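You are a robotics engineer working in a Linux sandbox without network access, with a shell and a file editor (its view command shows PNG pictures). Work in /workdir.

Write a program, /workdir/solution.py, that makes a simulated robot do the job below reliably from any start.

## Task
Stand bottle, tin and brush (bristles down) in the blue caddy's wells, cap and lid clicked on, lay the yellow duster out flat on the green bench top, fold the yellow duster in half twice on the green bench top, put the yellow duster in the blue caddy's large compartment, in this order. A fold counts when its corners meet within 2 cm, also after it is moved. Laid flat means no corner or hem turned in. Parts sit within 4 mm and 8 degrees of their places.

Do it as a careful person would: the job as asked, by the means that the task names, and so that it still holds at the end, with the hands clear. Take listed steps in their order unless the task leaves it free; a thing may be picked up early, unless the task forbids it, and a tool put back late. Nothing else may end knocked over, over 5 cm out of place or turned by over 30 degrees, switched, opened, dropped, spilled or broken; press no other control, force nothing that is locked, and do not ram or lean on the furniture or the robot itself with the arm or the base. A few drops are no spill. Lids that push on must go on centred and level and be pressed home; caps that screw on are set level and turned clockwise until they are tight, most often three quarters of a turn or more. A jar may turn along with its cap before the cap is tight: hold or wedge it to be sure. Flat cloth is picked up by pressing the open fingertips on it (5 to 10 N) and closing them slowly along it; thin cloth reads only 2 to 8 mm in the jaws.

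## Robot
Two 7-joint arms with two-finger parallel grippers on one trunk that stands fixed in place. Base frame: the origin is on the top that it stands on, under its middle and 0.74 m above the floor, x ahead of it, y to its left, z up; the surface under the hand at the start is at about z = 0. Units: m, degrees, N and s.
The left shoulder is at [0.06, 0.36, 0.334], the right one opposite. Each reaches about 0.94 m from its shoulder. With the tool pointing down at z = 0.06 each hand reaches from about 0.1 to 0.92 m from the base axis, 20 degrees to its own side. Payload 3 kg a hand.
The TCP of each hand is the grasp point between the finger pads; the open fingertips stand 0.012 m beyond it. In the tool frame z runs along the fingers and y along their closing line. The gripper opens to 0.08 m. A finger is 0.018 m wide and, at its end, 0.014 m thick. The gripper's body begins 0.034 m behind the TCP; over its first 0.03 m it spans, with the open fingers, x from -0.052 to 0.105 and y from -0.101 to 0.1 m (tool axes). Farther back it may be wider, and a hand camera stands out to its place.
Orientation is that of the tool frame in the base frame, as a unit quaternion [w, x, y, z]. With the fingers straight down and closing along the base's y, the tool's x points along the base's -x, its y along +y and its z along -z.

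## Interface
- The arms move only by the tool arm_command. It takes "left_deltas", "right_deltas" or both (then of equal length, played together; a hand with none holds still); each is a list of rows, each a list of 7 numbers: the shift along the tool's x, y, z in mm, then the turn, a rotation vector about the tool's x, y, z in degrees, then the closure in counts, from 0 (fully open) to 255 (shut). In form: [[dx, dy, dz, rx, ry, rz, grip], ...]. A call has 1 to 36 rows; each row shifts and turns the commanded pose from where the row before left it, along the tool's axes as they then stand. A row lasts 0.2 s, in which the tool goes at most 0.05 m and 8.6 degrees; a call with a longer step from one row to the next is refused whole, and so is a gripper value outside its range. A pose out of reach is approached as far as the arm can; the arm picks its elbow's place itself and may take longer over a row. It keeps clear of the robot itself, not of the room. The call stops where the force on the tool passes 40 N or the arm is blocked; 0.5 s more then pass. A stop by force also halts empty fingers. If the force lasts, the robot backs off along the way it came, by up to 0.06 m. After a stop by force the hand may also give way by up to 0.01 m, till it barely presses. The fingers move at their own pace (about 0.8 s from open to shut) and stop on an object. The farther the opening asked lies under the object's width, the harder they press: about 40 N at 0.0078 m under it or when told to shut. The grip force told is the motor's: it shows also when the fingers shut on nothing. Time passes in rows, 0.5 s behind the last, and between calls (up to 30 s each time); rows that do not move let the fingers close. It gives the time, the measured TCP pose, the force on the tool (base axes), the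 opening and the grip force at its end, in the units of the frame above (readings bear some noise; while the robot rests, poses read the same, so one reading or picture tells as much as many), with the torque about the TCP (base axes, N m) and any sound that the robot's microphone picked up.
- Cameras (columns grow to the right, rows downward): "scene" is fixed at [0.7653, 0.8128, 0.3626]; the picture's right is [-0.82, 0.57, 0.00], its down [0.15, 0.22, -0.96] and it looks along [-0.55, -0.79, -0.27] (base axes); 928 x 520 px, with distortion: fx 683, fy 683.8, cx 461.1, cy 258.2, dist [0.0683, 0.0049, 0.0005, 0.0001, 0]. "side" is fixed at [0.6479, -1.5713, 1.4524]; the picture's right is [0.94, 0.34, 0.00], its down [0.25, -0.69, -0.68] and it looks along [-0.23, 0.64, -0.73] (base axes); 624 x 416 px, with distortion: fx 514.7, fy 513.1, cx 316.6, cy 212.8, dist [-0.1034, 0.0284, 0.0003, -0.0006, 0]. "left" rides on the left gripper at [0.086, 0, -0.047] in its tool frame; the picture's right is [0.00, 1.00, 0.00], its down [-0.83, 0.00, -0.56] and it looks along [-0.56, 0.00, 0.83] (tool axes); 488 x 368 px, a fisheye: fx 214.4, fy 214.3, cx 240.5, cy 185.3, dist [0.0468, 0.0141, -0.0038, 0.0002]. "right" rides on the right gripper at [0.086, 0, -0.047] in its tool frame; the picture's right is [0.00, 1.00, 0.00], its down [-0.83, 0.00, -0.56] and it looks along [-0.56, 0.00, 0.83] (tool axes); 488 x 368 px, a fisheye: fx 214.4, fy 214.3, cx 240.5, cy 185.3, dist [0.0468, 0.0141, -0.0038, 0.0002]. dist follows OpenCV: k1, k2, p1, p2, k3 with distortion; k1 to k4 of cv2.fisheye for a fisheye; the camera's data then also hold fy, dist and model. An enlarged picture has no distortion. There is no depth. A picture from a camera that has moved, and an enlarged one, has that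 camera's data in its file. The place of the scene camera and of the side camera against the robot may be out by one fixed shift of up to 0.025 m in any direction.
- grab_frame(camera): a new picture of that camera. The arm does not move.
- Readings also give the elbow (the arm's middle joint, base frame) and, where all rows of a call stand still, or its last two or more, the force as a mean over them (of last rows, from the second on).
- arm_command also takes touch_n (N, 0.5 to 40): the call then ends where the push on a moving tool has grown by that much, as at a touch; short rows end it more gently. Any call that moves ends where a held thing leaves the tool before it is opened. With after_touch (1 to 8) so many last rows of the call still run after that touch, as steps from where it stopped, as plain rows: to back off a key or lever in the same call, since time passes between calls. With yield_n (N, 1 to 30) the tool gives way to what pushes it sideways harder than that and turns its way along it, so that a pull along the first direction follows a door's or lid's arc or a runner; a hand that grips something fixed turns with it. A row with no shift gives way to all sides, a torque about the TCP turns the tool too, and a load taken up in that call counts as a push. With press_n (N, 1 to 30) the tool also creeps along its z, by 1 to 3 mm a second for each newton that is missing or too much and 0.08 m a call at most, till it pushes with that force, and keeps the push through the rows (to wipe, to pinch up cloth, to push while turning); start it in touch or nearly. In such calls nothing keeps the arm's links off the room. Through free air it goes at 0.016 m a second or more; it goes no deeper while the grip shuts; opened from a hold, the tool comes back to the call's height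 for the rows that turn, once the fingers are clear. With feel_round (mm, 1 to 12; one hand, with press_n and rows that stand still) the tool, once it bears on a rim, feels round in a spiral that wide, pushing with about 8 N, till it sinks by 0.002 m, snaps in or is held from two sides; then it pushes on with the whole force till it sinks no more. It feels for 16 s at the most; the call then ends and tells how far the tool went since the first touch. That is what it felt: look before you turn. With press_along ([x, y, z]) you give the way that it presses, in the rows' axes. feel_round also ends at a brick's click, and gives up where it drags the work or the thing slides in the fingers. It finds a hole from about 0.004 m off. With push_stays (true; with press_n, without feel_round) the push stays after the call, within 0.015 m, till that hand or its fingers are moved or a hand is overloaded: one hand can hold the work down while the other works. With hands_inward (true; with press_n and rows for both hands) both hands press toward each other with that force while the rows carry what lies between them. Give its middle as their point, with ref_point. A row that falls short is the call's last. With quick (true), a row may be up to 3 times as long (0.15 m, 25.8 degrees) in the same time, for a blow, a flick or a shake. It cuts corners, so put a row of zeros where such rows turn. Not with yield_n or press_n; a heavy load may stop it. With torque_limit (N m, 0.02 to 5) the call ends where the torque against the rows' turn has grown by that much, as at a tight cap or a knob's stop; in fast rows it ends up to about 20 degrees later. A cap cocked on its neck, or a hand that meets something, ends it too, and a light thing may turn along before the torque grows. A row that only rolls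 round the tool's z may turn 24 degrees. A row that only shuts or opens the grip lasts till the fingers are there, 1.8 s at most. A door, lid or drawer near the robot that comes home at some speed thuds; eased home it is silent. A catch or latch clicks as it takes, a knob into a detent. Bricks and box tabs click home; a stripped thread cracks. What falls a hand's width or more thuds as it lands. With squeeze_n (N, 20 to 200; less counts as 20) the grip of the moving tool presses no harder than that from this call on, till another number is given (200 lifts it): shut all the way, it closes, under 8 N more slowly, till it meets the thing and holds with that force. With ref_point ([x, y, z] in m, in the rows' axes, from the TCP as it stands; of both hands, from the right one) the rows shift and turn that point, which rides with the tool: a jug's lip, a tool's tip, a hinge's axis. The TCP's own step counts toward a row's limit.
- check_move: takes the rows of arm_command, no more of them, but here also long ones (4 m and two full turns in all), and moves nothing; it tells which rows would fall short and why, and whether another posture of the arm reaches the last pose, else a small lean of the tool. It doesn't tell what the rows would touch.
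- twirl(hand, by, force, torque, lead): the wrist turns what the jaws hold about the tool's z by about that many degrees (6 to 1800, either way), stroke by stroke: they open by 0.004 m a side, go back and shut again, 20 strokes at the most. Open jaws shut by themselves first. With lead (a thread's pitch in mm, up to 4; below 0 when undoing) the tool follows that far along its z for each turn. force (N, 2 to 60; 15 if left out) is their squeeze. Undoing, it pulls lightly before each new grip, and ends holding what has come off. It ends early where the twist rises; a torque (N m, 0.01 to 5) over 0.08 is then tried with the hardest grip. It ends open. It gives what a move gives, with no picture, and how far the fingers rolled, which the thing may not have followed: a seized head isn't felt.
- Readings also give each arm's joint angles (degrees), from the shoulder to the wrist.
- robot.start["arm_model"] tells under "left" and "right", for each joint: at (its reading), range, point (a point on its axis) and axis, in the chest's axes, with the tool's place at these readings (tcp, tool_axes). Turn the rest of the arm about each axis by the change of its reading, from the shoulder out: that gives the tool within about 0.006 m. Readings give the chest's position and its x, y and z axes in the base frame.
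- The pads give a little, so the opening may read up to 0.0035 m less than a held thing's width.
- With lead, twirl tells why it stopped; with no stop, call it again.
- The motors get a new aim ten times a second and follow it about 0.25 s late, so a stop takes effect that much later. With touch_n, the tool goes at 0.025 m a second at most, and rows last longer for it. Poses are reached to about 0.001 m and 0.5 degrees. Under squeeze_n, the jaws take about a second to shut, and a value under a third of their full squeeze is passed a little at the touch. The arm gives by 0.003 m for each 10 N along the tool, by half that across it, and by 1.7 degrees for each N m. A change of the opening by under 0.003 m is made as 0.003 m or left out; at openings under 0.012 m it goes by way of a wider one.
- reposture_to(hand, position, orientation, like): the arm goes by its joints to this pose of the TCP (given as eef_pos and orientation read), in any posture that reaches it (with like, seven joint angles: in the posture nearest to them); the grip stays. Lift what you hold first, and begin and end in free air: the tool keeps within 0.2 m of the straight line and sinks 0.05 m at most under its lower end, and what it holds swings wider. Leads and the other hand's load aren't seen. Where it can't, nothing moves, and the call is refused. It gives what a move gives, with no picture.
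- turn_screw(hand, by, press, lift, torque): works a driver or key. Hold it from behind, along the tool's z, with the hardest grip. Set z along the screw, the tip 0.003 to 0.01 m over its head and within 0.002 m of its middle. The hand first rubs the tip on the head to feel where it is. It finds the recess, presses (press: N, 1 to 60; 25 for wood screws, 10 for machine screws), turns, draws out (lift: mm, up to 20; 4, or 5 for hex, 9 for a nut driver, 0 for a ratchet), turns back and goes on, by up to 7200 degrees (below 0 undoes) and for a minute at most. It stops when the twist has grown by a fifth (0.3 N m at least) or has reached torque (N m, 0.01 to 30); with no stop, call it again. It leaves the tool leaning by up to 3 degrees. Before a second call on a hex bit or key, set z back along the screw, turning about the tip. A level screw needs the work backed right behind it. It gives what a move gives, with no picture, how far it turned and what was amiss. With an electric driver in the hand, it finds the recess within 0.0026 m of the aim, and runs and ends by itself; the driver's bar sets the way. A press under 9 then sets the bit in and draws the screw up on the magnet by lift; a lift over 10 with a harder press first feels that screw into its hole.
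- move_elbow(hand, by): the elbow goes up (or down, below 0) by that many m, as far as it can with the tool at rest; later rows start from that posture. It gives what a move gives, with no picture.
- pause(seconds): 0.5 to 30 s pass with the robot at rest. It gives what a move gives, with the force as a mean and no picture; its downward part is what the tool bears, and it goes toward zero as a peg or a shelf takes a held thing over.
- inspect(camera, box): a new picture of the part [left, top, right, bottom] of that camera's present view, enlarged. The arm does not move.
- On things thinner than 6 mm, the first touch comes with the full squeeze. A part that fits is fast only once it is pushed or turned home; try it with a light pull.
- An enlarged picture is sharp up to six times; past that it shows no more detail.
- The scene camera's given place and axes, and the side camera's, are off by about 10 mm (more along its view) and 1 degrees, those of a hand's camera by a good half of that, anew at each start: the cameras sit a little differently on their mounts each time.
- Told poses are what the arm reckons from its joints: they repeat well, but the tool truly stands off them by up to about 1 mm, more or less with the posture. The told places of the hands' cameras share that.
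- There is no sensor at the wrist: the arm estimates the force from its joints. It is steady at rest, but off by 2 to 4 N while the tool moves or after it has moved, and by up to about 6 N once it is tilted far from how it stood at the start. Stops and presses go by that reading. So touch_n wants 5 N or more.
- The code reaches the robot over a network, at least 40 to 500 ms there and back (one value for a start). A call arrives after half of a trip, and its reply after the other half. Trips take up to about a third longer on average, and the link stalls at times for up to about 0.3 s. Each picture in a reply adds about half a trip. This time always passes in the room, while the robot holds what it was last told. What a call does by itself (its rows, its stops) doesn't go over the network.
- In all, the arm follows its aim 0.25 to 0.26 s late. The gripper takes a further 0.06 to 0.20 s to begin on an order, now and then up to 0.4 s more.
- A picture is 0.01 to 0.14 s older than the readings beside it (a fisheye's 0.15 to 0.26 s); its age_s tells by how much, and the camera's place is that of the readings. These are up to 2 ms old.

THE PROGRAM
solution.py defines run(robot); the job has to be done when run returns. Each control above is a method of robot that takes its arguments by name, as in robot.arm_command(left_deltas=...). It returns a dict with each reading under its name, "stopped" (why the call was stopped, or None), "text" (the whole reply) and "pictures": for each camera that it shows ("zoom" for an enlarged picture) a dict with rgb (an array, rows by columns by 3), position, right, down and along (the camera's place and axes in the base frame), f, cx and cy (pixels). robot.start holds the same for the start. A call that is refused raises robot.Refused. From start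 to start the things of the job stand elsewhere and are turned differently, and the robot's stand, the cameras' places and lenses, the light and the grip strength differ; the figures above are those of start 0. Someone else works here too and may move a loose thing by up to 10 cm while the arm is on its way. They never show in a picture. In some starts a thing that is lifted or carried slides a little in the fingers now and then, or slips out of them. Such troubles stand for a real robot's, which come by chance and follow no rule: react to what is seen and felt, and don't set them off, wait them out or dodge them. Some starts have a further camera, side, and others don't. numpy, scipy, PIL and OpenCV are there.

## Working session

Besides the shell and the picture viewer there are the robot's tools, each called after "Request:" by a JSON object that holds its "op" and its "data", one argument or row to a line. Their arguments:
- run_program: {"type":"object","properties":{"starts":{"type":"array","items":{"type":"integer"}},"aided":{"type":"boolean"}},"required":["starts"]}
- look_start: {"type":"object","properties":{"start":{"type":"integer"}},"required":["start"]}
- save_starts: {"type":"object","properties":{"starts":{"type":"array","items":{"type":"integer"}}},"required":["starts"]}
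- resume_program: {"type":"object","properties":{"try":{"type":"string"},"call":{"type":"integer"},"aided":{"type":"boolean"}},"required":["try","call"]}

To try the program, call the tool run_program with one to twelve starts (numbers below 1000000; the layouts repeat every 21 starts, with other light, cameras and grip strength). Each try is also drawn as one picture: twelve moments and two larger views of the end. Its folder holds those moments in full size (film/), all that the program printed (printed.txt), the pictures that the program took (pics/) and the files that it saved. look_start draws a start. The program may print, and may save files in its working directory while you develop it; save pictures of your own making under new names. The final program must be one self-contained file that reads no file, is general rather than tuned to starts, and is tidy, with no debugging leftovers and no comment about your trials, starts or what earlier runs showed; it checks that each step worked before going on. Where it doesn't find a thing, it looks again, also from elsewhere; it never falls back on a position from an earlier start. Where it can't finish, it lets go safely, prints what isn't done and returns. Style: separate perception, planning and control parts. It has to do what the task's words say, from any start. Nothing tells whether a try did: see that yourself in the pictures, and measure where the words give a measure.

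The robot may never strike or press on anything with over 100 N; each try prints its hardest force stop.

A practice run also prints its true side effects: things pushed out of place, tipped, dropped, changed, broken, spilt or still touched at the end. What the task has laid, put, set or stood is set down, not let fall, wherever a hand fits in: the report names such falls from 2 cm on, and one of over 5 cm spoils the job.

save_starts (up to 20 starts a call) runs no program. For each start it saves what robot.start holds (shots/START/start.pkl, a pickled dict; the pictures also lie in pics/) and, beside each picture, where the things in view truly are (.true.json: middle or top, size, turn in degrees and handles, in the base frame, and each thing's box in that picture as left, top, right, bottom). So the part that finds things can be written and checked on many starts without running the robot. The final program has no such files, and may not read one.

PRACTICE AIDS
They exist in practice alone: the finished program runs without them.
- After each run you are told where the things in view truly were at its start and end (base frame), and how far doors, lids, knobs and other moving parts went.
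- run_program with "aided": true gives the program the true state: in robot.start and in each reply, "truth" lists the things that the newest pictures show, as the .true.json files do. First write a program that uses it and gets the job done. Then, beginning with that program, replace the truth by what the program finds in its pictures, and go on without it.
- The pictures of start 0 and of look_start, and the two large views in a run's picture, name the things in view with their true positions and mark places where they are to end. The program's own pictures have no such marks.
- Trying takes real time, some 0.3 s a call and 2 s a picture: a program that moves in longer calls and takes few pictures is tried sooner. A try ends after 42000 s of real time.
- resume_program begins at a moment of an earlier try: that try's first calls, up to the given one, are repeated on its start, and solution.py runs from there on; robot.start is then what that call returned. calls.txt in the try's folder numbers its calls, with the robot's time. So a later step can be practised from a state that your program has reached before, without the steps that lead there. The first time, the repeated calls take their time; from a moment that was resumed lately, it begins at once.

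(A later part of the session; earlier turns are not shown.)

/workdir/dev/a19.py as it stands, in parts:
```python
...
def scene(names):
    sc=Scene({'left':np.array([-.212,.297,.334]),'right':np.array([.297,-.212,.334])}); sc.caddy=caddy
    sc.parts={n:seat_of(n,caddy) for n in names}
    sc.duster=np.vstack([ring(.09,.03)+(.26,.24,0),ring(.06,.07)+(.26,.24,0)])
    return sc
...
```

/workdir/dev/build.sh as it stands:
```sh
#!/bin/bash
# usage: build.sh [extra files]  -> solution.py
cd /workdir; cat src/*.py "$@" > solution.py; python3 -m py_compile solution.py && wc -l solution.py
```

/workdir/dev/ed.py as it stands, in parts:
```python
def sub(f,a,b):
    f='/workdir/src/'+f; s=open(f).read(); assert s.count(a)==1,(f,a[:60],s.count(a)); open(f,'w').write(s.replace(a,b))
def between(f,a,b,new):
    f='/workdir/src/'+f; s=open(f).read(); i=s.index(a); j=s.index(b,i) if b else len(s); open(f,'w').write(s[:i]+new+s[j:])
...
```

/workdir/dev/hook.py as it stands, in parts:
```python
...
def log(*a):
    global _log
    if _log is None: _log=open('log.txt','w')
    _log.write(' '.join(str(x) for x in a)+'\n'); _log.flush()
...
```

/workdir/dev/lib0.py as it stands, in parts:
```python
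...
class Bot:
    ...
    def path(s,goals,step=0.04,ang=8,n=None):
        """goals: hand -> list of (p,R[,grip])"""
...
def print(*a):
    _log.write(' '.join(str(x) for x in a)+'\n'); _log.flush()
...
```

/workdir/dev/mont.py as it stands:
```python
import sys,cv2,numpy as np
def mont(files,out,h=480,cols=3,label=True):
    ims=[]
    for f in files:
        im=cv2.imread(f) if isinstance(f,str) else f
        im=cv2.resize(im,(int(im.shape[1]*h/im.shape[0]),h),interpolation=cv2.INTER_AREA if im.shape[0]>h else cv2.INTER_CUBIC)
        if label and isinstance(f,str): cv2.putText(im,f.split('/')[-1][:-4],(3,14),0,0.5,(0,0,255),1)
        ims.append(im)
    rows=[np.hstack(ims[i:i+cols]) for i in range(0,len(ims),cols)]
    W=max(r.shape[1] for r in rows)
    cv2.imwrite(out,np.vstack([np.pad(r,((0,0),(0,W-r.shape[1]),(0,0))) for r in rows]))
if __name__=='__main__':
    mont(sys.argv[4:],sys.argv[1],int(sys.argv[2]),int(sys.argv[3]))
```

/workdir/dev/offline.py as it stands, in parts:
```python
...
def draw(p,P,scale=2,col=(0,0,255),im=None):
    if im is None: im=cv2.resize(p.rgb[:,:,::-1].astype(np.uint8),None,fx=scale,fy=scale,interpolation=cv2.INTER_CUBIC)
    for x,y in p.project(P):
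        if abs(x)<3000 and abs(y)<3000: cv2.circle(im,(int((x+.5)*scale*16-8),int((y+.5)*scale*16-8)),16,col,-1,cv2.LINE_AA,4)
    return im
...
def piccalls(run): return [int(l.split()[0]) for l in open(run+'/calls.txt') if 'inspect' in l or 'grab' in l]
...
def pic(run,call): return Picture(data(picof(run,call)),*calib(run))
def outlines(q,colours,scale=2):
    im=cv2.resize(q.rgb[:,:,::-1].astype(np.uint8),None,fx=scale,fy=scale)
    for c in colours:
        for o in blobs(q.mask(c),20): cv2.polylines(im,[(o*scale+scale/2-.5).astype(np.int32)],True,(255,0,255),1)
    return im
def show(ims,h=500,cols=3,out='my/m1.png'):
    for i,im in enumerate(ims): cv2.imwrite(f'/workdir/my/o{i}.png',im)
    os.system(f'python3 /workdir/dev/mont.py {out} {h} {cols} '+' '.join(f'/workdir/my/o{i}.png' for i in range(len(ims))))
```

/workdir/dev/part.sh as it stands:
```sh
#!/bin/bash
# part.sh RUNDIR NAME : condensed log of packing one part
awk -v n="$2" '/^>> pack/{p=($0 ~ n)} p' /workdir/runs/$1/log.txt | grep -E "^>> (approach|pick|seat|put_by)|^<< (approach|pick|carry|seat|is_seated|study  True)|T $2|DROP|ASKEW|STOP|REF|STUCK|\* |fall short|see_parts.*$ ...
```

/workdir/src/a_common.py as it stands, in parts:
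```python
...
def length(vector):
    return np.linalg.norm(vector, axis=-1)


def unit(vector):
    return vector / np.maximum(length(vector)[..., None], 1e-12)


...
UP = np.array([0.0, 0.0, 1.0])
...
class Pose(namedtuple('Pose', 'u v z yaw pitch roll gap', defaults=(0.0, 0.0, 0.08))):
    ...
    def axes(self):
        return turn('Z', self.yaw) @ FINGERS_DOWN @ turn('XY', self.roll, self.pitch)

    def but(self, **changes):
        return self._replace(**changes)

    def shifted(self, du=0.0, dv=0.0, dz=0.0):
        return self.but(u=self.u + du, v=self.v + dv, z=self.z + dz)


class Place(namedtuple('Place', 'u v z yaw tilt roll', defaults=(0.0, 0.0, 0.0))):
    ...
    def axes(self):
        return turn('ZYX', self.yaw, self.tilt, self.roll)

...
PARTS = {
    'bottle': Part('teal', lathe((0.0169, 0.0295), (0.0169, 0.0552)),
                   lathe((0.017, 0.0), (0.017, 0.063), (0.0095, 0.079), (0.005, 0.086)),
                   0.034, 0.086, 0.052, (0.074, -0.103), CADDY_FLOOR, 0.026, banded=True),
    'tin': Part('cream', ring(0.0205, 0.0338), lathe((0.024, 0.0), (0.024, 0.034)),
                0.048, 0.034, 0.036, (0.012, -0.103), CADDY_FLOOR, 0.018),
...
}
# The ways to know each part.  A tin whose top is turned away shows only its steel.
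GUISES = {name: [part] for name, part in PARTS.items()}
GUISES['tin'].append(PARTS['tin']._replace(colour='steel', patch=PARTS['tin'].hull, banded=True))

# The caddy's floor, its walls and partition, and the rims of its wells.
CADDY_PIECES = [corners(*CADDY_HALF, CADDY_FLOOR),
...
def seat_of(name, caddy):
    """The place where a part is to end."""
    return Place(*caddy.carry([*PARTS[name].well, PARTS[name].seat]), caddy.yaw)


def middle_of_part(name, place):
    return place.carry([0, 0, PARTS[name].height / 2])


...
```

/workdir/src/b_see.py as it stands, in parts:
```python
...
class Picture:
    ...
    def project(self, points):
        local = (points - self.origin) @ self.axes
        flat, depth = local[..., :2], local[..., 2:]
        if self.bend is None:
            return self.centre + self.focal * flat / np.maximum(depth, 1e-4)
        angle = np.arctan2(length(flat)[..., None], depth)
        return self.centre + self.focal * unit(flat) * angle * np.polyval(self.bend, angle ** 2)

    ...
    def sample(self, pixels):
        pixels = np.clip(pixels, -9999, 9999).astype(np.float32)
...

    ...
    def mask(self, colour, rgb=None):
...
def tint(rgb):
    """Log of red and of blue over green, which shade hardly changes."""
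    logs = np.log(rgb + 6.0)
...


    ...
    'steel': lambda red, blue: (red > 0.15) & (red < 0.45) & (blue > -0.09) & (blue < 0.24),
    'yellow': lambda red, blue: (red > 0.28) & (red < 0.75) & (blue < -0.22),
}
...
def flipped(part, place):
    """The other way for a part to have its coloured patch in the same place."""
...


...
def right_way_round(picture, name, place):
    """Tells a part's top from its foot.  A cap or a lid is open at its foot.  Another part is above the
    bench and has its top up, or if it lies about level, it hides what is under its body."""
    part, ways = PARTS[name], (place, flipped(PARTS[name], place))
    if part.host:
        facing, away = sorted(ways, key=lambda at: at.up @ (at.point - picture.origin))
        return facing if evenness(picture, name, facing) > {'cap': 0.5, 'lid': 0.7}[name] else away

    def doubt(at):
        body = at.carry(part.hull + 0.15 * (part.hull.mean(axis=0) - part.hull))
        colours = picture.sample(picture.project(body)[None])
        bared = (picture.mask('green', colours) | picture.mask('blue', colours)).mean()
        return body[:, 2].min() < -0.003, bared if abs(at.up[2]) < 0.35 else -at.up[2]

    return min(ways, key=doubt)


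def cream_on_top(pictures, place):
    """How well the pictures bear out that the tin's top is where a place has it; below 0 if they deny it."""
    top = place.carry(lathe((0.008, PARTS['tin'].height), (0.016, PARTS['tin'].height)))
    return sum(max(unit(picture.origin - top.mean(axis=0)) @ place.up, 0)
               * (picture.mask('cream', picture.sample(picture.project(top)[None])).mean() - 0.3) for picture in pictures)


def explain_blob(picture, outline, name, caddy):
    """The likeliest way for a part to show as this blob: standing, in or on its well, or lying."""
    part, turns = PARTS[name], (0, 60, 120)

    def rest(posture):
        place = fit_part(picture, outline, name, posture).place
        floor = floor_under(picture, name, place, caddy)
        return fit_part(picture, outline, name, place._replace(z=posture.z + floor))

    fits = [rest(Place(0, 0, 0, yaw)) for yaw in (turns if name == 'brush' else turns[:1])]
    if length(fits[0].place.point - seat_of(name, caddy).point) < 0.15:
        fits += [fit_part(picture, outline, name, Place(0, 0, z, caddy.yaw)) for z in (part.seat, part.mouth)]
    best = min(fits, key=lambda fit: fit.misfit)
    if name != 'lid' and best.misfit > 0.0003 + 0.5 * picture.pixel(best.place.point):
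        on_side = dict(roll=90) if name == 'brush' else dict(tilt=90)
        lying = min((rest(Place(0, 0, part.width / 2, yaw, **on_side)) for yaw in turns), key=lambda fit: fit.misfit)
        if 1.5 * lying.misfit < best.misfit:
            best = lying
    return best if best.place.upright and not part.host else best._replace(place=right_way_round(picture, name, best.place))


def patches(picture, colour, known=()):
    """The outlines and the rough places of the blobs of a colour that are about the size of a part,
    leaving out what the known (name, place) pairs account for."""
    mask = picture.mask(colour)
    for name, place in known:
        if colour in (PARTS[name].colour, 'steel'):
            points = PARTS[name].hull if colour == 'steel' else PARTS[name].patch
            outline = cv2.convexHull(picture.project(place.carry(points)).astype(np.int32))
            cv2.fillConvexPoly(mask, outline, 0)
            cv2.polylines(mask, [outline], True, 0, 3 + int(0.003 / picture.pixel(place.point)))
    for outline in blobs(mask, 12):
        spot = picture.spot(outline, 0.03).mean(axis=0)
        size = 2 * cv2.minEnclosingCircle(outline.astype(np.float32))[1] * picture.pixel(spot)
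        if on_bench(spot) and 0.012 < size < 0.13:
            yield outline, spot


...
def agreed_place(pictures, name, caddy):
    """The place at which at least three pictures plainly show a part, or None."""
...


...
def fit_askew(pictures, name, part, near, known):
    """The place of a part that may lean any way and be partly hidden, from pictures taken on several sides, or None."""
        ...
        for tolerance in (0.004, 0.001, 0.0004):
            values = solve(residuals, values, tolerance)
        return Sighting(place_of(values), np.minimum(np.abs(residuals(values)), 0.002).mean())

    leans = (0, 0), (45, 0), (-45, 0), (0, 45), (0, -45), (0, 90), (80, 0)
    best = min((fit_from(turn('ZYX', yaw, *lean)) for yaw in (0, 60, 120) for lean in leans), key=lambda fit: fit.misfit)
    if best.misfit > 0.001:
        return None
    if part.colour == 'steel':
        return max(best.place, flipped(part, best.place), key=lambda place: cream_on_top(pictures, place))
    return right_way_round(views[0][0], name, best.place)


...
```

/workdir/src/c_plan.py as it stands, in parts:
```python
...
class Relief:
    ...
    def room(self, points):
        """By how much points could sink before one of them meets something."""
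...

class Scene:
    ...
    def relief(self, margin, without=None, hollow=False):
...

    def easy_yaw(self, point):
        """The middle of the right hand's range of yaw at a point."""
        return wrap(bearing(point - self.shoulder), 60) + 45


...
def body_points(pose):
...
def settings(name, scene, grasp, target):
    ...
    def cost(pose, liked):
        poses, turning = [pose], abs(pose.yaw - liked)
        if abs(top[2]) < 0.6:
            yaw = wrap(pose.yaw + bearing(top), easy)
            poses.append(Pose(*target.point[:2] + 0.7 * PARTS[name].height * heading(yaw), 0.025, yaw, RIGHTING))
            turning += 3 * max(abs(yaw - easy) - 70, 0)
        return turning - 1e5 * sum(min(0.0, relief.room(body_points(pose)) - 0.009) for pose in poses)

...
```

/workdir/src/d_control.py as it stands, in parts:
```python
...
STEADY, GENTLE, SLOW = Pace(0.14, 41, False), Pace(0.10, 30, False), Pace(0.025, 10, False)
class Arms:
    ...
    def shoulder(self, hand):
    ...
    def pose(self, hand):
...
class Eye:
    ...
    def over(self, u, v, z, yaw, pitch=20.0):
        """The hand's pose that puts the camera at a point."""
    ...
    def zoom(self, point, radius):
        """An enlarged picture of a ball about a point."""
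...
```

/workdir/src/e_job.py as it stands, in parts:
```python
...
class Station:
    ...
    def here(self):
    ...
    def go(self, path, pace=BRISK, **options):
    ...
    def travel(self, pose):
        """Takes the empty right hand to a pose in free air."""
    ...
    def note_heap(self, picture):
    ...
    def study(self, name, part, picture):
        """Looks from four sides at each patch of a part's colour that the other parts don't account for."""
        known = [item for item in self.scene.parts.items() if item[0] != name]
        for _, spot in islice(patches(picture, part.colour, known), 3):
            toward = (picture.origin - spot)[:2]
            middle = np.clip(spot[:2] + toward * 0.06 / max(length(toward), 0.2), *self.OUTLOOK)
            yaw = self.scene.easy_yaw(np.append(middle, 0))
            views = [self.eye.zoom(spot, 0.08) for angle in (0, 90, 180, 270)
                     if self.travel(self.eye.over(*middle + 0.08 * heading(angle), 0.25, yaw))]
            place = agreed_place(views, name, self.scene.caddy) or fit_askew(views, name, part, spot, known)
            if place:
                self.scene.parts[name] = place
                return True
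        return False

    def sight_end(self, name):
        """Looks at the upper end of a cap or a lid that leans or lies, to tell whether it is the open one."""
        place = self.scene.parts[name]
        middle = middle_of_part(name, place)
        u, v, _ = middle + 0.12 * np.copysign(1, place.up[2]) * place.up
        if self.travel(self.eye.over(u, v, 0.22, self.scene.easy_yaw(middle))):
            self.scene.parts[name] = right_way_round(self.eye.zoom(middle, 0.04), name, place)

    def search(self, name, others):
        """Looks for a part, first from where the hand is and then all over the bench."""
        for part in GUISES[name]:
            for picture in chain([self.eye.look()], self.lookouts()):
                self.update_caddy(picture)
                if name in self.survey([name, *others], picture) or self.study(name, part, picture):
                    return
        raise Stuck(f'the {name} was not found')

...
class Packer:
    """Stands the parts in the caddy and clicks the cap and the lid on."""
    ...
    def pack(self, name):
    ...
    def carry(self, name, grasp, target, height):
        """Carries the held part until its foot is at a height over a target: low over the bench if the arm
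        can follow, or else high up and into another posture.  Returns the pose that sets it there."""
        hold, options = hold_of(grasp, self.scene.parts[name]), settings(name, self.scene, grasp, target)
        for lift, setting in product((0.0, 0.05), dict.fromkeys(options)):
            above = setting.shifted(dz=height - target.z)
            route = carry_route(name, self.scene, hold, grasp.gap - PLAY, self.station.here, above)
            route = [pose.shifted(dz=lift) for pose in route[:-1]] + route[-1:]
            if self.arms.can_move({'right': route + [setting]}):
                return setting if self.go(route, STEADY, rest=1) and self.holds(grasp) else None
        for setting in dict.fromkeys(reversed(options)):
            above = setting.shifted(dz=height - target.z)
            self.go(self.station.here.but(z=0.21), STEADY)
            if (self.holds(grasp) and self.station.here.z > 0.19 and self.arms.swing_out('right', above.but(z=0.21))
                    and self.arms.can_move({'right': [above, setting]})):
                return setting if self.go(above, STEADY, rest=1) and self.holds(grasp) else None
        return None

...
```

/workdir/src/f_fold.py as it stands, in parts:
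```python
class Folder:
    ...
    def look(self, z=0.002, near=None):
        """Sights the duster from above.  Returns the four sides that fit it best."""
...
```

View /workdir/my/m1.png

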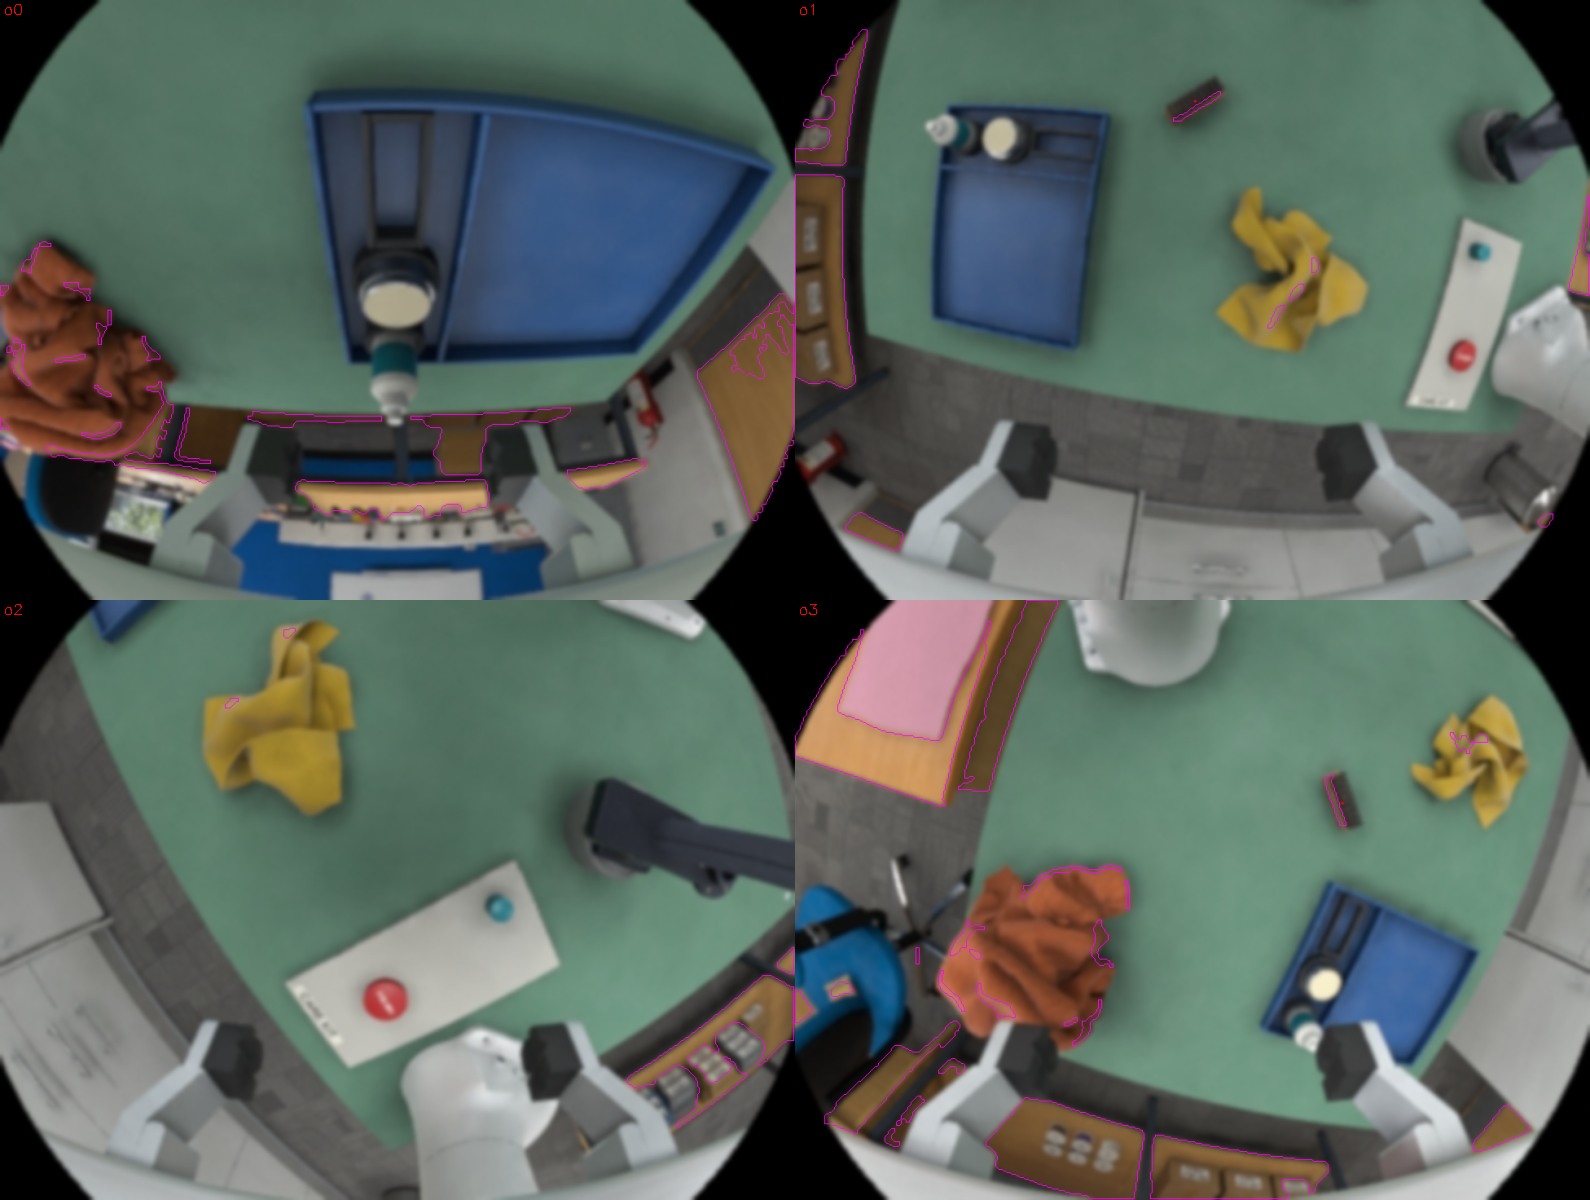

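```bash
cd /workdir && awk '/^>> pack/{p=($0 ~ "brush")} p' runs/107_start63/log.txt | sed -n 117,130p | cut -c1-110; cat > my/t3.py <<'E'
import sys,re; sys.path.insert(0,'/workdir/dev')
from offline import *
run='/workdir/runs/107_start63'
ims=[]
cs=[c for c in piccalls(run) if c>189]
L=open(run+'/log.txt').read().split('\n')
i=[k for k,l in enumerate(L) if l.startswith('>> study')]
i=[k for k in i if any('#189' in l for l in L[k-20:k])][0]
cs=[int(l.split('#')[1].split()[0]) for l in L[i:i+12] if 'inspect' in l][:4]
print(cs)
for c in cs:
    q=pic(run,c)
    ims.append(outlines(q,['wood'],1))
    P=np.array([[.4144,.0651,.034],[.4144+.01,.0651-.01,.034],[.46,.1,0]])
    rgb=q.sample(q.project(P)[None])
    print(rgb[0].round(),(tint(rgb)-q.cast)[0].round(2))
show(ims,400,4)
E
python3 my/t3.py
```

```text
>> study (., brush, (wood, <(24, 3)>, <(28, 3)>, 0.0220, 0.0340, 0.0340, (-0.0620, -0.1030), 0.0040, 0.0200), 
  #197 t178.3 w565 r [0.4572 0.1718 0.176 ] [116.5  19.9   0. ] F [-0.  1. -1.] gap 0.0799 gf 0 q [ -2   0  30
  #198 inspect
  #199 t179.9 w570 r [0.3779 0.2508 0.1762] [116.5  19.9   0. ] F [-2.  0.  0.] gap 0.0799 gf 0 q [  0  12  39
  #200 inspect
  #201 t181.6 w574 r [0.2978 0.1714 0.1756] [116.3  20.   -0.2] F [-1.  2. -1.] gap 0.0799 gf 0 q [  4  -4  44
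  #202 inspect
  #203 t183.2 w578 r [0.3765 0.0914 0.177 ] [116.1  20.2   0.1] F [-1.  2.  0.] gap 0.0799 gf 0 q [  3 -19  35
  #204 inspect
   = see_parts [] {}
   = see_parts [] {}
   = see_parts [] {}
   = see_parts [] {}
  #205 t185.6 w584 r [0.3481 0.3116 0.1756] [133.2  20.   -0.1] F [-1.  1. -1.] gap 0.0799 gf 0 q [  6  21  39
[198, 200, 202, 204]
[[ 61.  58.  55.]
 [ 64.  86.  73.]
 [ 83. 113.  97.]] [[ 0.34  0.11]
 [ 0.02  0.  ]
 [-0.   -0.  ]]
[[ 60.  57.  54.]
 [ 94. 127. 109.]
 [ 89. 120. 103.]] [[ 0.34  0.1 ]
 [-0.   -0.  ]
 [ 0.01 -0.  ]]
[[ 62.  58.  55.]
 [ 93. 124. 107.]
 [ 94. 126. 108.]] [[ 0.34  0.1 ]
 [ 0.01  0.  ]
 [ 0.   -0.  ]]
[[46. 43. 41.]
 [57. 76. 65.]
 [69. 94. 80.]] [[ 0.35  0.11]
 [ 0.03  0.  ]
 [ 0.   -0.  ]]
```

View /workdir/my/m1.png

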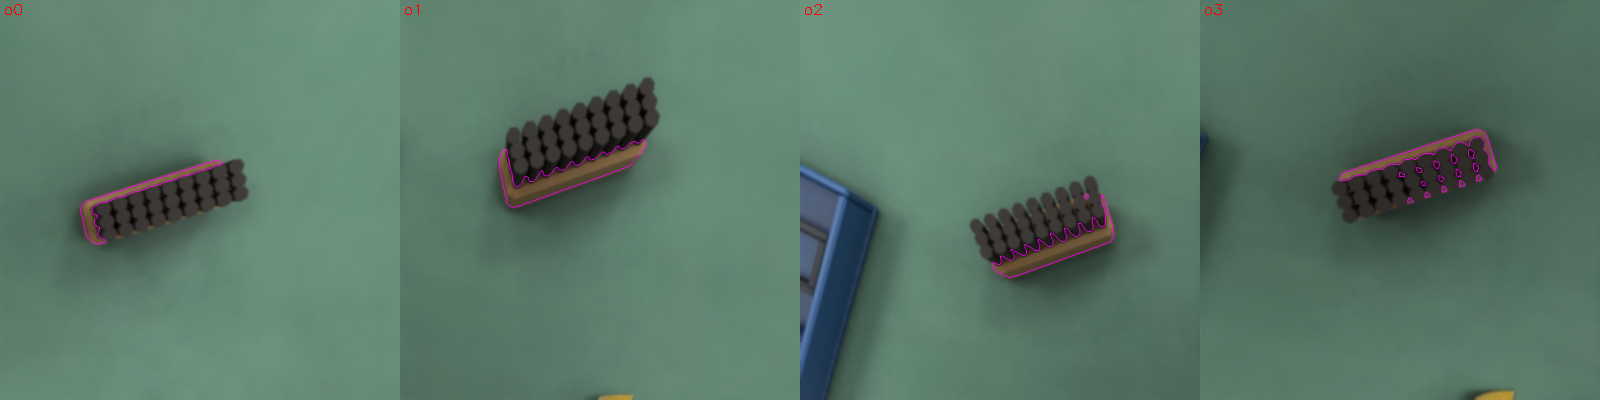

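```bash
cd /workdir && cat dev/x75.py my/var.py dev/x76.py dev/f2.py; cat dev/ed.py; python3 - <<'E'
import pickle
s=pickle.load(open('/workdir/shots/63/start.pkl','rb'))
m=s['arm_model']['right']
import numpy as np
np.set_printoptions(precision=3,suppress=True)
print(np.array(m['point']),m['tcp'],m['at'])
E
```

```text
def run(robot):
    "resume of an unhooked run: the station is rebuilt from that run's pictures"
    try:
        r,st=station_for(robot); G=globals()
        trace(G,'see_parts','fit_askew'); trace(Packer,'pack','approach','pick','seat','carry','put_by','is_seated','press_home',enter=True); trace(Station,'study',enter=True)
        cm=Arms.can_move
        def cm2(s,paths):
            o=cm(s,paths)
            if not o: log('     path',np.round(np.array(paths['right'])[:,:5],2)[::3].tolist())
            return o
        Arms.can_move=cm2
        exec(open('/workdir/my/var.py').read(),globals(),locals())
    except Exception: log(traceback.format_exc()); print('crash')
st.note_heap(st.eye.look()); st.arms.aim['right']=st.arms.aim['right'].but(gap=.05)
p=Packer(st); st.search('bottle',p.loose); g=p.approach('bottle',0); p.pick('bottle',g); p.seat('bottle',g)
_run=run
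def run(robot):
    "parts only; each is let go once somewhere on its way"
    r=Spy(robot); G=globals(); rng=np.random.default_rng(r.k); left=dict(DROPS); cur=[]
    trace(G,'see_parts'); trace(Packer,'pack','approach','pick','seat','carry','put_by','is_seated','press_home',enter=True); trace(Station,'study',enter=True)
    fa=G['fit_askew']
    def fa2(views,name,part,near,known):
        o=fa(views,name,part,near,known)
        if o: log('   ASKEW',name,part.colour,middle_of_part(name,o).round(4),'tilt',round(angle_between(o.up,UP)),'true',r.at(name).round(4),r.truth[TN[name]]['tilt'])
        return o
    G['fit_askew']=fa2
    gr=Station.get_ready
    def gr2(st):
        gr(st); pickle.dump((st.eye.mount,st.eye.cast,tuple(st.scene.caddy),{k:v for k,v in robot.start.items() if k!='truth'}),open('/workdir/my/station%d.pkl'%r.k,'wb'))
    Station.get_ready=gr2
    carry=Packer.carry
    def carry2(s,name,grasp,target,height):
        go=s.go
        def go2(path,*a,**k):
            if isinstance(path,list) and len(path)>5 and height>.02 and left.get(name,0)>0:
                left[name]-=1; n=int(rng.integers(1,len(path)-1)); log('   DROP',name,n,'of',len(path),path[n].point)
                go(path[:n]+[p.but(gap=grasp.gap) for p in path[n:n+2]],*a,**k); go(s.station.here.but(z=s.station.here.z+.03)); return False
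            return go(path,*a,**k)
        s.go=go2
        try: return carry(s,name,grasp,target,height)
        finally: s.go=go
    Packer.carry=carry2
    pack=Packer.pack
    def pack2(s,name):
        try: pack(s,name)
        except Stuck as e: log('STUCK',e); s.station.clear_hands(); s.loose.remove(name)
        except Exception: log(traceback.format_exc()); raise
    Packer.pack=pack2
    Folder.put_away=lambda s:None
    _run(r)
DROPS=dict(bottle=1,tin=1,brush=1,cap=1,lid=1)
def sub(f,a,b):
    f='/workdir/src/'+f; s=open(f).read(); assert s.count(a)==1,(f,a[:60],s.count(a)); open(f,'w').write(s.replace(a,b))
def between(f,a,b,new):
    f='/workdir/src/'+f; s=open(f).read(); i=s.index(a); j=s.index(b,i) if b else len(s); open(f,'w').write(s[:i]+new+s[j:])
A,B,C,D,E,F,G='a_common.py','b_see.py','c_plan.py','d_control.py','e_job.py','f_fold.py','g_run.py'Traceback (most recent call last):
  File "<stdin>", line 2, in <module>
FileNotFoundError: [Errno 2] No such file or directory: '/workdir/shots/63/start.pkl'
```

```bash
cd /workdir && ls shots | head -30 | tr '\n' ' '; python3 - <<'E'
import pickle,glob
s=pickle.load(open(glob.glob('/workdir/shots/*/start.pkl')[0],'rb'))
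m=s['arm_model']['right']
import numpy as np
np.set_printoptions(precision=3,suppress=True)
P=np.array(m['point']);T=np.array(m['tool_axes'])
print(P,m['tcp'],m['at'],T); print((P-m['tcp'])@T.T,(P-m['tcp'])@T)
E
grep -n "def station_for" -A14 dev/*.py | cut -c1-220
```

```text
0 1 10 11 12 13 14 15 16 17 18 19 2 20 21 22 23 24 25 26 27 28 29 3 30 31 32 33 34 35 [[ 0.06  -0.36   0.   ]
 [ 0.06  -0.36   0.   ]
 [ 0.107 -0.356  0.312]
 [ 0.188 -0.342  0.3  ]
 [ 0.562 -0.276  0.202]
 [ 0.562 -0.276  0.202]
 [ 0.649 -0.261  0.095]] [0.649, -0.261, -0.0047] [5.15, 8.64, 4.63, 107.94, -0.78, 63.45, 10.05] [[-1.    -0.001 -0.   ]
 [-0.001  1.    -0.   ]
 [ 0.    -0.    -1.   ]]
[[ 0.589 -0.099 -0.005]
 [ 0.589 -0.099 -0.005]
 [ 0.542 -0.094 -0.317]
 [ 0.461 -0.081 -0.305]
 [ 0.087 -0.015 -0.207]
 [ 0.087 -0.015 -0.207]
 [-0.    -0.    -0.1  ]] [[ 0.589 -0.099 -0.005]
 [ 0.589 -0.099 -0.005]
 [ 0.542 -0.094 -0.317]
 [ 0.462 -0.081 -0.305]
 [ 0.087 -0.015 -0.207]
 [ 0.087 -0.015 -0.207]
 [ 0.    -0.    -0.1  ]]
dev/clothhook.py:36:def station_for(robot):
dev/clothhook.py-37-    "a station for a fresh or a resumed run"
dev/clothhook.py-38-    r=Spy(robot); f='/workdir/my/station%d.pkl'%r.k
dev/clothhook.py-39-    if 'arm_model' in robot.start and robot.start['t']<0.01:
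dev/clothhook.py-40-        st=Station(r); st.get_ready(); pickle.dump((st.eye.mount,st.eye.cast,tuple(st.scene.caddy),{k:v for k,v in robot.start.items() if k!='truth'}),open(f,'wb'))
dev/clothhook.py-41-    else:
dev/clothhook.py-42-        mount,cast,caddy,r.start=pickle.load(open(f,'rb')); st=Station(r); st.eye.mount,st.eye.cast,st.scene.caddy=mount,cast,Place(*caddy)
dev/clothhook.py-43-        st.arms.state=robot.start if 'left_eef_pos' in robot.start else r.pause(seconds=.5)
dev/clothhook.py-44-        for h,y in(('left',-45),('right',135)): st.arms.aim[h]=Pose(0,0,0,y,gap=0 if st.arms.state[h+'_grasp_force']>5 else st.arms.gap(h))
dev/clothhook.py-45-    return r,st
dev/clothhook.py-46-def truec(r): return np.array(r.truth[TN['duster']]['own_corners'])@TO_BENCH.T
dev/clothhook.py-47-def rel(r,tag=''):
dev/clothhook.py-48-    C=truec(r); d=C-C.mean(axis=0); D=length(C[:,None]-C[None])
dev/clothhook.py-49-    if D.max()<.1: log('   REL',tag,(1000*d).T.round().astype(int).tolist(),'at',C.mean(axis=0).round(3),'max3',round(1000*D.max()),'max2',round(1000*length(C[:,None,:2]-C[None,:,:2]).max()))
dev/clothhook.py-50-    else: log('   C',tag,(1000*C).round().astype(int).tolist(),'open',r.truth[TN['duster']].get('lies_open'),'top',r.truth[TN['duster']].get('top_z'))
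--
dev/clothhook_old.py:33:def station_for(robot):
dev/clothhook_old.py-34-    "a station for a fresh or a resumed run"
dev/clothhook_old.py-35-    r=Spy(robot); f='/workdir/my/station%d.pkl'%r.k
dev/clothhook_old.py-36-    if 'arm_model' in robot.start and robot.start['t']<0.01:
dev/clothhook_old.py-37-        st=Station(r); st.get_ready(); pickle.dump((st.eye.mount,st.eye.cast,tuple(st.scene.caddy),{k:v for k,v in robot.start.items() if k!='truth'}),open(f,'wb'))
dev/clothhook_old.py-38-    else:
dev/clothhook_old.py-39-        mount,cast,caddy,r.start=pickle.load(open(f,'rb')); st=Station(r); st.eye.mount,st.eye.cast,st.scene.caddy=mount,cast,Place(*caddy)
dev/clothhook_old.py-40-        st.arms.state=robot.start if 'left_eef_pos' in robot.start else r.pause(seconds=.5)
dev/clothhook_old.py-41-        for h,y in(('left',-45),('right',135)): st.arms.aim[h]=Pose(0,0,0,y,gap=0 if st.arms.state[h+'_grasp_force']>5 else st.arms.gap(h))
dev/clothhook_old.py-42-    return r,st
dev/clothhook_old.py-43-def close_to(A,gaps,force,lead=0):
dev/clothhook_old.py-44-    "gaps: {hand:[...]} equal length"
dev/clothhook_old.py-45-    P={h:A.pose(h) for h in gaps}
dev/clothhook_old.py-46-    return A.move({h:[P[h]]*lead+[P[h].but(gap=g).shifted(0.0003*(i%2)) for i,g in enumerate(gs)] for h,gs in gaps.items()},press_n=force)
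dev/clothhook_old.py-47-def hang(f,r,z=.17):
```

```bash
cd /workdir/dev && cat > /tmp/e1.py <<'E'
import sys; sys.path.insert(0,'/workdir/dev')
from ed import *
sub(B,"{'cap': 0.5, 'lid': 0.7}","{'cap': 0.58, 'lid': 0.7}")
between(B,"def cream_on_top(","def explain_blob(",'''def shows_top(pictures, name, place):
    """How well the pictures bear out that a part's coloured top is where a place has it; below 0 if they deny it."""
    part = PARTS[name]
    top = place.carry(part.patch[part.patch[:, 2] > part.height - 0.001] * (0.7, 0.7, 1))
    return sum(max(unit(picture.origin - top.mean(axis=0)) @ place.up, 0)
               * (picture.mask(part.colour, picture.sample(picture.project(top)[None])).mean() - 0.3) for picture in pictures)


''')
sub(B,"""    if part.colour == 'steel':
        return max(best.place, flipped(part, best.place), key=lambda place: cream_on_top(pictures, place))""",
"""    if part.patch is part.hull and not part.host:
        return max(best.place, flipped(part, best.place), key=lambda place: shows_top(pictures, name, place))""")
sub(B,"""    'yellow': lambda""","""    'bristly': lambda red, blue: (red > 0.2) & (red < 0.8) & (blue > -0.38) & (blue < 0.2),
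    'yellow': lambda""")
sub(B,"""        if colour in (PARTS[name].colour, 'steel'):
            points = PARTS[name].hull if colour == 'steel' else PARTS[name].patch
""","""        if colour in (PARTS[name].colour, 'steel', 'bristly'):
            points = PARTS[name].patch if colour == PARTS[name].colour else PARTS[name].hull
""")
sub(A,"""# The ways to know each part.  A tin whose top is turned away shows only its steel.
""","""# The ways to know each part.  With its top turned away, the tin shows only its steel and the brush mostly bristles.
""")
sub(A,"""patch=PARTS['tin'].hull, banded=True))
""","""patch=PARTS['tin'].hull, banded=True))
GUISES['brush'].append(PARTS['brush']._replace(colour='bristly', patch=PARTS['brush'].hull))
""")
sub(E,"""            place = agreed_place(views, name, self.scene.caddy) or fit_askew(views, name, part, spot, known)
""","""            fits = (fit_askew(views, name, guise, spot, known) for guise in GUISES[name])
            place = agreed_place(views, name, self.scene.caddy) or next(filter(None, fits), None)
""")
between(E,"    def sight_end(","    def search(",'''    def sight_end(self, name):
        """Looks at an end of a cap or a lid that leans or lies, to tell whether it is the open one."""
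        place = self.scene.parts[name]
        middle = middle_of_part(name, place)
        for way in sorted((place.up, -place.up), key=lambda way: way @ (unit(middle - self.scene.shoulder) - 3 * UP)):
            if self.travel(self.eye.over(*(middle + 0.12 * way)[:2], 0.22, self.scene.easy_yaw(middle))):
                self.scene.parts[name] = right_way_round(self.eye.zoom(middle, 0.04), name, place)
                return

''')
sub(E,"self.station.here.z > 0.19 and","self.station.here.z > 0.14 and")
sub(C,"""    def easy_yaw(self, point):""",'''    def overreach(self, pose):
        """By how much a pose puts the right wrist too far from its shoulder."""
        return max(length(pose.point - 0.207 * pose.axes[:, 2] - self.shoulder) - 0.76, 0.0)

    def easy_yaw(self, point):''')
sub(C,"""        return turning - 1e5 * sum(min(0.0, relief.room(body_points(pose)) - 0.009) for pose in poses)""",
"""        return turning + sum(5e3 * scene.overreach(pose) - 1e5 * min(0.0, relief.room(body_points(pose)) - 0.009) for pose in poses)""")
E
python3 /tmp/e1.py; cd /workdir; cat > my/t3.py <<'E'
import sys,re; sys.path.insert(0,'/workdir/dev')
from offline import *
run='/workdir/runs/107_start63'
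V=[pic(run,c) for c in (198,200,202,204)]
for g in GUISES['brush']:
    p=fit_askew(V,'brush',g,np.array([.41,.077,.03]),[])
    print(g.colour,p, p and (middle_of_part('brush',p),p.up))
show([draw(q,p.carry(PARTS['brush'].hull),1,im=outlines(q,['bristly'],1)) for q in V],300,4)
E
python3 my/t3.py; for k in 61 62 63 64 65; do grep -B3 -E "STOP.*(passed|40 N|limit|blocked)" runs/107_start$k/log.txt | grep -E "^>>|STOP|#" | cut -c1-130 | tail -12; echo; done
```

```text
wood None None
bristly Place(u=np.float64(0.4137115630978212), v=np.float64(0.06303017334803042), z=np.float64(0.03675459122908965), yaw=np.float64(44.67213696279898), tilt=np.float64(-4.865358748905141), roll=np.float64(181.86555782301426)) (array([0.4143, 0.0644, 0.0198]), array([ 0.0374,  0.0827, -0.9959]))
  #350 t378.8 w1339 r [0.644  0.1541 0.0624] [ 45.9 -15.9   0.7] F [ 2. -0. -3.] gap 0.0009 gf 0 q [-16  24   9 139 -57   2  47]
     STOP stopped in row 3 (right hand): the force on the tool passed its limit at 49 N (the readings are from

  #303 check ok
  #304 t227.4 w826 r [0.2239 0.0964 0.064 ] [148.2 -14.8   0.2] F [-1. -0. -0.] gap 0.0331 gf 20 q [ 30  13   4 165 -76 -13   6]
     STOP stopped in row 3 (right hand): the arm was blocked (arm near the robot's body); the commanded pose i
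>> pick (., bottle, (0.5743, -0.0159, 0.0520, 80.3353, -15, 0, 0.0500))
  #324 t246.5 w899 r [ 0.5732 -0.0151  0.0522] [ 80.6 -15.   -0.1] F [-1.  2.  0.] gap 0.0503 gf 0 q [ -47   21   15  149 -120  -1
     STOP stopped in row 4 (right hand): the force on the tool passed its limit at 40 N (the readings are from
>> pick (., bottle, (0.5741, -0.0159, 0.0520, 80.2830, -15, 0, 0.0500))
  #351 t261.0 w967 r [ 0.572  -0.0152  0.052 ] [ 80.9 -14.9   0.1] F [-2.  1.  4.] gap 0.0503 gf 0 q [ -50   21   17  152 -110   -
     STOP stopped in row 4 (right hand): the force on the tool passed its limit at 40 N (the readings are from
  #553 check ok
  #554 t482.1 w1725 r [ 0.5782 -0.0135  0.1142] [ 80.  -14.8  -0.3] F [-1.  2. -2.] gap 0.0415 gf 0 q [ 58 -19 -88 169 -42   8 -24
     STOP stopped in row 10 (right hand): the arm was blocked (arm near the robot's body); the commanded pose 

>> pick (., bottle, (0.2547, 0.1093, 0.0520, 142.6365, -15, 0, 0.0500))
  #66 t46.2 w159 r [0.2552 0.1092 0.0517] [142.7 -15.1  -0. ] F [ 0. -1. -1.] gap 0.0497 gf 0 q [ -1  16  41 172 -10 -12 -50]
     STOP stopped in row 4 (right hand): the force on the tool passed its limit at 40 N (the readings are from

  #475 t402.6 w1423 r [ 0.5801 -0.0204  0.0142] [171.9 -15.2   0. ] F [-2.  0. -0.] gap 0.0491 gf 23 q [ -68   28   42  154  -34  
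     STOP stopped in row 3 (right hand): the force on the tool passed its limit at 40 N (the readings are from

>> pick (., bottle, (0.0433, 0.1556, 0.0520, 169.7076, -15, 0, 0.0500))
  #47 t33.4 w108 r [0.0431 0.1561 0.0516] [169.7 -15.1  -0.1] F [ 1. -2.  0.] gap 0.0496 gf 0 q [ 34  26  34 150 -33   1 -28]
     STOP stopped in row 4 (right hand): the force on the tool passed its limit at 40 N (the readings are from
```

View /workdir/my/m1.png

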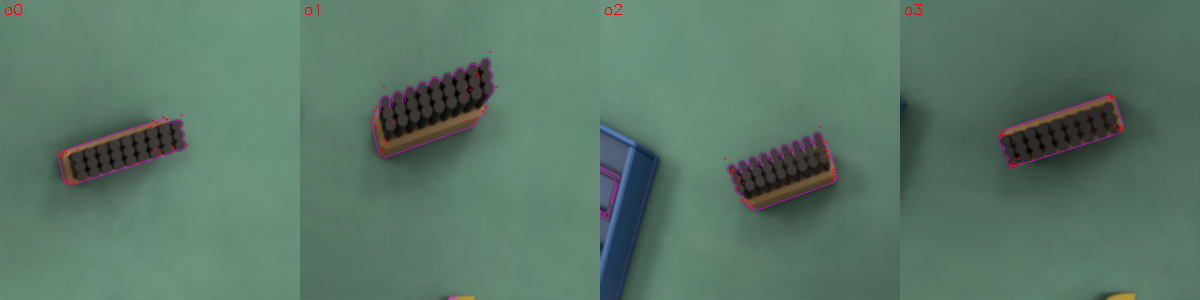

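```bash
cd /workdir && for r in runs/09[0-9]_* runs/10[0-9]_*; do grep -h -o "passed its limit at [0-9]* N" $r/log.txt $r/calls.txt 2>/dev/null | awk -v r=$(basename $r) '{print $5, r}'; done | sort -n | uniq -c | tail -22; head -5 runs/104_start70/calls.txt | cut -c1-200; grep -i -E "stop" runs/104_start70/calls.txt | cut -c1-220 | head -20
```

```text
      2 40 094_start30
      1 40 094_start33
      1 40 094_start34
      2 40 094_start35
      2 40 094_start36
      3 40 094_start37
      4 40 094_start38
      4 40 095_start31
     19 40 095_start37
      1 40 096_start44
      1 40 096_start45
      1 40 097_start39
      1 40 097_start47
      1 40 100_start52
      2 40 100_start60
      4 40 107_start62
      1 40 107_start63
      1 40 107_start64
      1 40 107_start65
      1 42 093_start26
      1 47 091_start22
      1 49 107_start61
1 2.8 s reposture_to
2 4.8 s arm_command
3 4.9 s grab_frame
4 7.7 s arm_command
5 7.8 s grab_frame
```

```bash
cd /workdir/dev && cat > /tmp/e1.py <<'E'
import sys; sys.path.insert(0,'/workdir/dev')
from ed import *
between(E,"        if self.scene.parts[name].upright:\n            arrived =","        shut = self.station",'''        upright = self.scene.parts[name].upright
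        self.go([above.but(z=self.station.here.z), grasp if upright else above], STEADY)
        if not upright and not self.go(grasp, SLOW, touch_n=8):
            self.go(self.station.here.shifted(dz=0.002))
        arrived = length(self.station.here.point - grasp.point) < (0.003 if upright else 0.013)
''')
E
python3 /tmp/e1.py; cd /workdir; cat > my/var.py <<'E'
st.note_heap(st.eye.look()); st.travel(st.eye.over(*st.LOOKOUTS[0])); st.note_heap(st.eye.look())
p=Packer(st)
for n in ('bottle','tin'): st.scene.parts[n]=seat_of(n,st.scene.caddy); p.loose.remove(n)
p.pack('brush')
E
bash dev/build.sh dev/hook.py dev/clothhook.py dev/x75.py; sed -n 145,151p runs/107_start63/calls.txt; awk '/^>> pack/{p=($0 ~ "brush")} p' runs/107_start67/log.txt | grep -n -A8 "DROP" | cut -c1-100
```

```text
2021 solution.py
145 125.3 s check_move
146 133.2 s arm_command
147 136.4 s arm_command
148 137.2 s arm_command
149 138.9 s arm_command
150 139.1 s grab_frame
151 139.3 s inspect
42:   DROP brush 14 of 26 [0.2608 0.1054 0.048 ]
43-  #128 t110.4 w389 r [0.2859 0.0961 0.0468] [ 77.  -15.   -0.1] F [-1.  0.  1.] gap 0.0382 gf 0 q
44-      T brush [0.268  0.1025 0.011 ] yaw 47.0 tilt 90
45-  #129 t111.2 w391 r [0.2855 0.0958 0.0772] [ 77.2 -15.5  -0.1] F [-1.  0.  0.] gap 0.0382 gf 0 q
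46-<< carry  None
47->> put_by (., brush, (-0.0372, 0.3638, 0.0420, 178.1433, -15, 0, 0.0380))
48-  #130 t113.9 w396 r [0.2855 0.0964 0.16  ] [ 77.3 -15.4   0. ] F [-0.  0.  0.] gap 0.0542 gf 0 q
49-<< put_by  False
50-<< seat  False
```

Request:
{"op": "resume_program", "data": {
  "try": "107_start63",
  "call": 149,
  "aided": true
}}

```text
start 63: the program ran to its end; ended at 219 s after 87 calls; force stops 1, the hardest at 40 N; side effects: none; picture: runs/108_start63/film.png
truly, at the start (base frame, m): spray bottle middle [0.041, 0.16, 0.051], turned 134.0 degrees; polish tin middle [0.127, 0.194, 0.025], turned 134.0 degrees; grille brush middle [0.231, 0.296, 0.025], turned 134.0 degrees; teal cap middle [0.098, 0.116, 0.02], turned 134.0 degrees; red lid middle [0.184, 0.25, 0.014], turned 134.0 degrees; yellow duster middle [0.354, -0.015, 0.019], its own corners [[0.332, -0.123, 0.001], [0.287, -0.022, 0.001], [0.302, -0.011, 0.013], [0.46, -0.025, 0.001]], 25% lying open; green bench top top [0.248, -0.177, 0.0], turned 135.0 degrees; blue caddy's large compartment top [0.636, -0.24, 0.004], turned 135.0 degrees; blue caddy middle [0.608, -0.269, 0.013], turned 135.0 degrees
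truly, at the end (base frame, m): spray bottle middle [0.586, -0.395, 0.047], turned 133.0 degrees; polish tin middle [0.543, -0.35, 0.021], turned -11.0 degrees; grille brush middle [0.491, -0.298, 0.021], turned 135.0 degrees; teal cap middle [0.098, 0.116, 0.02], turned 134.0 degrees; red lid middle [0.184, 0.25, 0.014], turned 134.0 degrees; yellow duster middle [0.354, -0.015, 0.019], its own corners [[0.332, -0.123, 0.001], [0.287, -0.022, 0.001], [0.302, -0.011, 0.013], [0.46, -0.025, 0.001]], 25% lying open; green bench top top [0.248, -0.177, 0.0], turned 135.0 degrees; blue caddy's large compartment top [0.635, -0.241, 0.004], turned 135.0 degrees; blue caddy middle [0.607, -0.269, 0.013], turned 135.0 degrees; panel kit board middle [0.405, -0.238, -0.186], turned 135.0 degrees; orange t-shirt middle [0.365, -0.671, 0.044], its own corners (two of the hem, then the upper outer ends) [[0.426, -0.599, 0.004], [0.371, -0.692, 0.002], [0.331, -0.523, 0.012], [0.456, -0.665, 0.001]], the middle of its top edge [0.264, -0.727, 0.004], 12% lying open
```

```bash
cd /workdir && bash dev/part.sh 108_start63 brush 130 | grep -v "check (" | uniq | head -50; grep -B2 -A2 "passed its" runs/108_start63/log.txt | cut -c1-150
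```

```text
<< study  True
>> approach
<< approach  (0.4170, 0.0626, 0.0161, 132.0663, 45, 0, 0.0860)
>> pick
T brush [0.4151 0.0658 0.029 ] yaw 179.0 tilt 180
<< pick  True
>> put_by
T brush [ 0.5706 -0.0021  0.029 ] yaw 178.0 tilt 114
<< carry  (0.5697, -0.0045, 0.0134, 132.0663, -21, 0)
STOP stopped in row 3 (right hand): the force on the tool changed by as much as was asked
T brush [ 0.5699 -0.0028  0.019 ] yaw 178.0 tilt 114
T brush [ 0.5728 -0.0071  0.011 ] yaw 178.0 tilt 90
{brush:(0.5849, -0.0201, 0.0110, 45.2272, 270)}
{brush:(0.5841, -0.0195, 0.0110, 44.9519, 270)}
<< study  True
>> approach
<< approach  (0.5629, 0.0018, 0.0179, 138.7605, 45, 0, 0.0860)
>> pick
T brush [ 0.572  -0.0078  0.023 ] yaw 178.0 tilt 90
<< pick  True
>> put_by
T brush [ 0.577  -0.0156  0.033 ] yaw -178.0 tilt 14
<< carry  (0.5800, -0.0176, 0.0350, 138.7605, -33, 0)
STOP stopped in row 4 (right hand): the force on the tool changed by as much as was asked
T brush [ 0.5763 -0.0148  0.022 ] yaw -177.0 tilt 13
T brush [ 0.5784 -0.0198  0.017 ] yaw -178.0 tilt 0
{brush:(0.5775, -0.0195, 49.4254)}
>> approach
{brush:(0.5777, -0.0202, 49.3829)}
{brush:(0.5771, -0.0204, 48.1018)}
<< approach  (0.5771, -0.0204, 0.0340, 48.1018, 0, 0, 0.0380)
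>> pick
T brush [ 0.5784 -0.0198  0.029 ] yaw -177.0 tilt 0
<< pick  True
>> seat
T brush [0.5572 0.1358 0.063 ] yaw 134.0 tilt 0
<< carry  (0.5565, 0.1342, 0.0380, -0.0225, 0)
T brush [0.5579 0.1351 0.063 ] yaw 134.0 tilt 0
T brush [0.5572 0.1358 0.049 ] yaw 134.0 tilt 1
STOP stopped in row 7 (right hand): the force on the tool changed by as much as was asked
T brush [0.5579 0.1365 0.021 ] yaw 135.0 tilt 0
<< seat  True
{brush:(0.5576, 0.1360, 0.0040, -0.1257)}
<< is_seated  True
```

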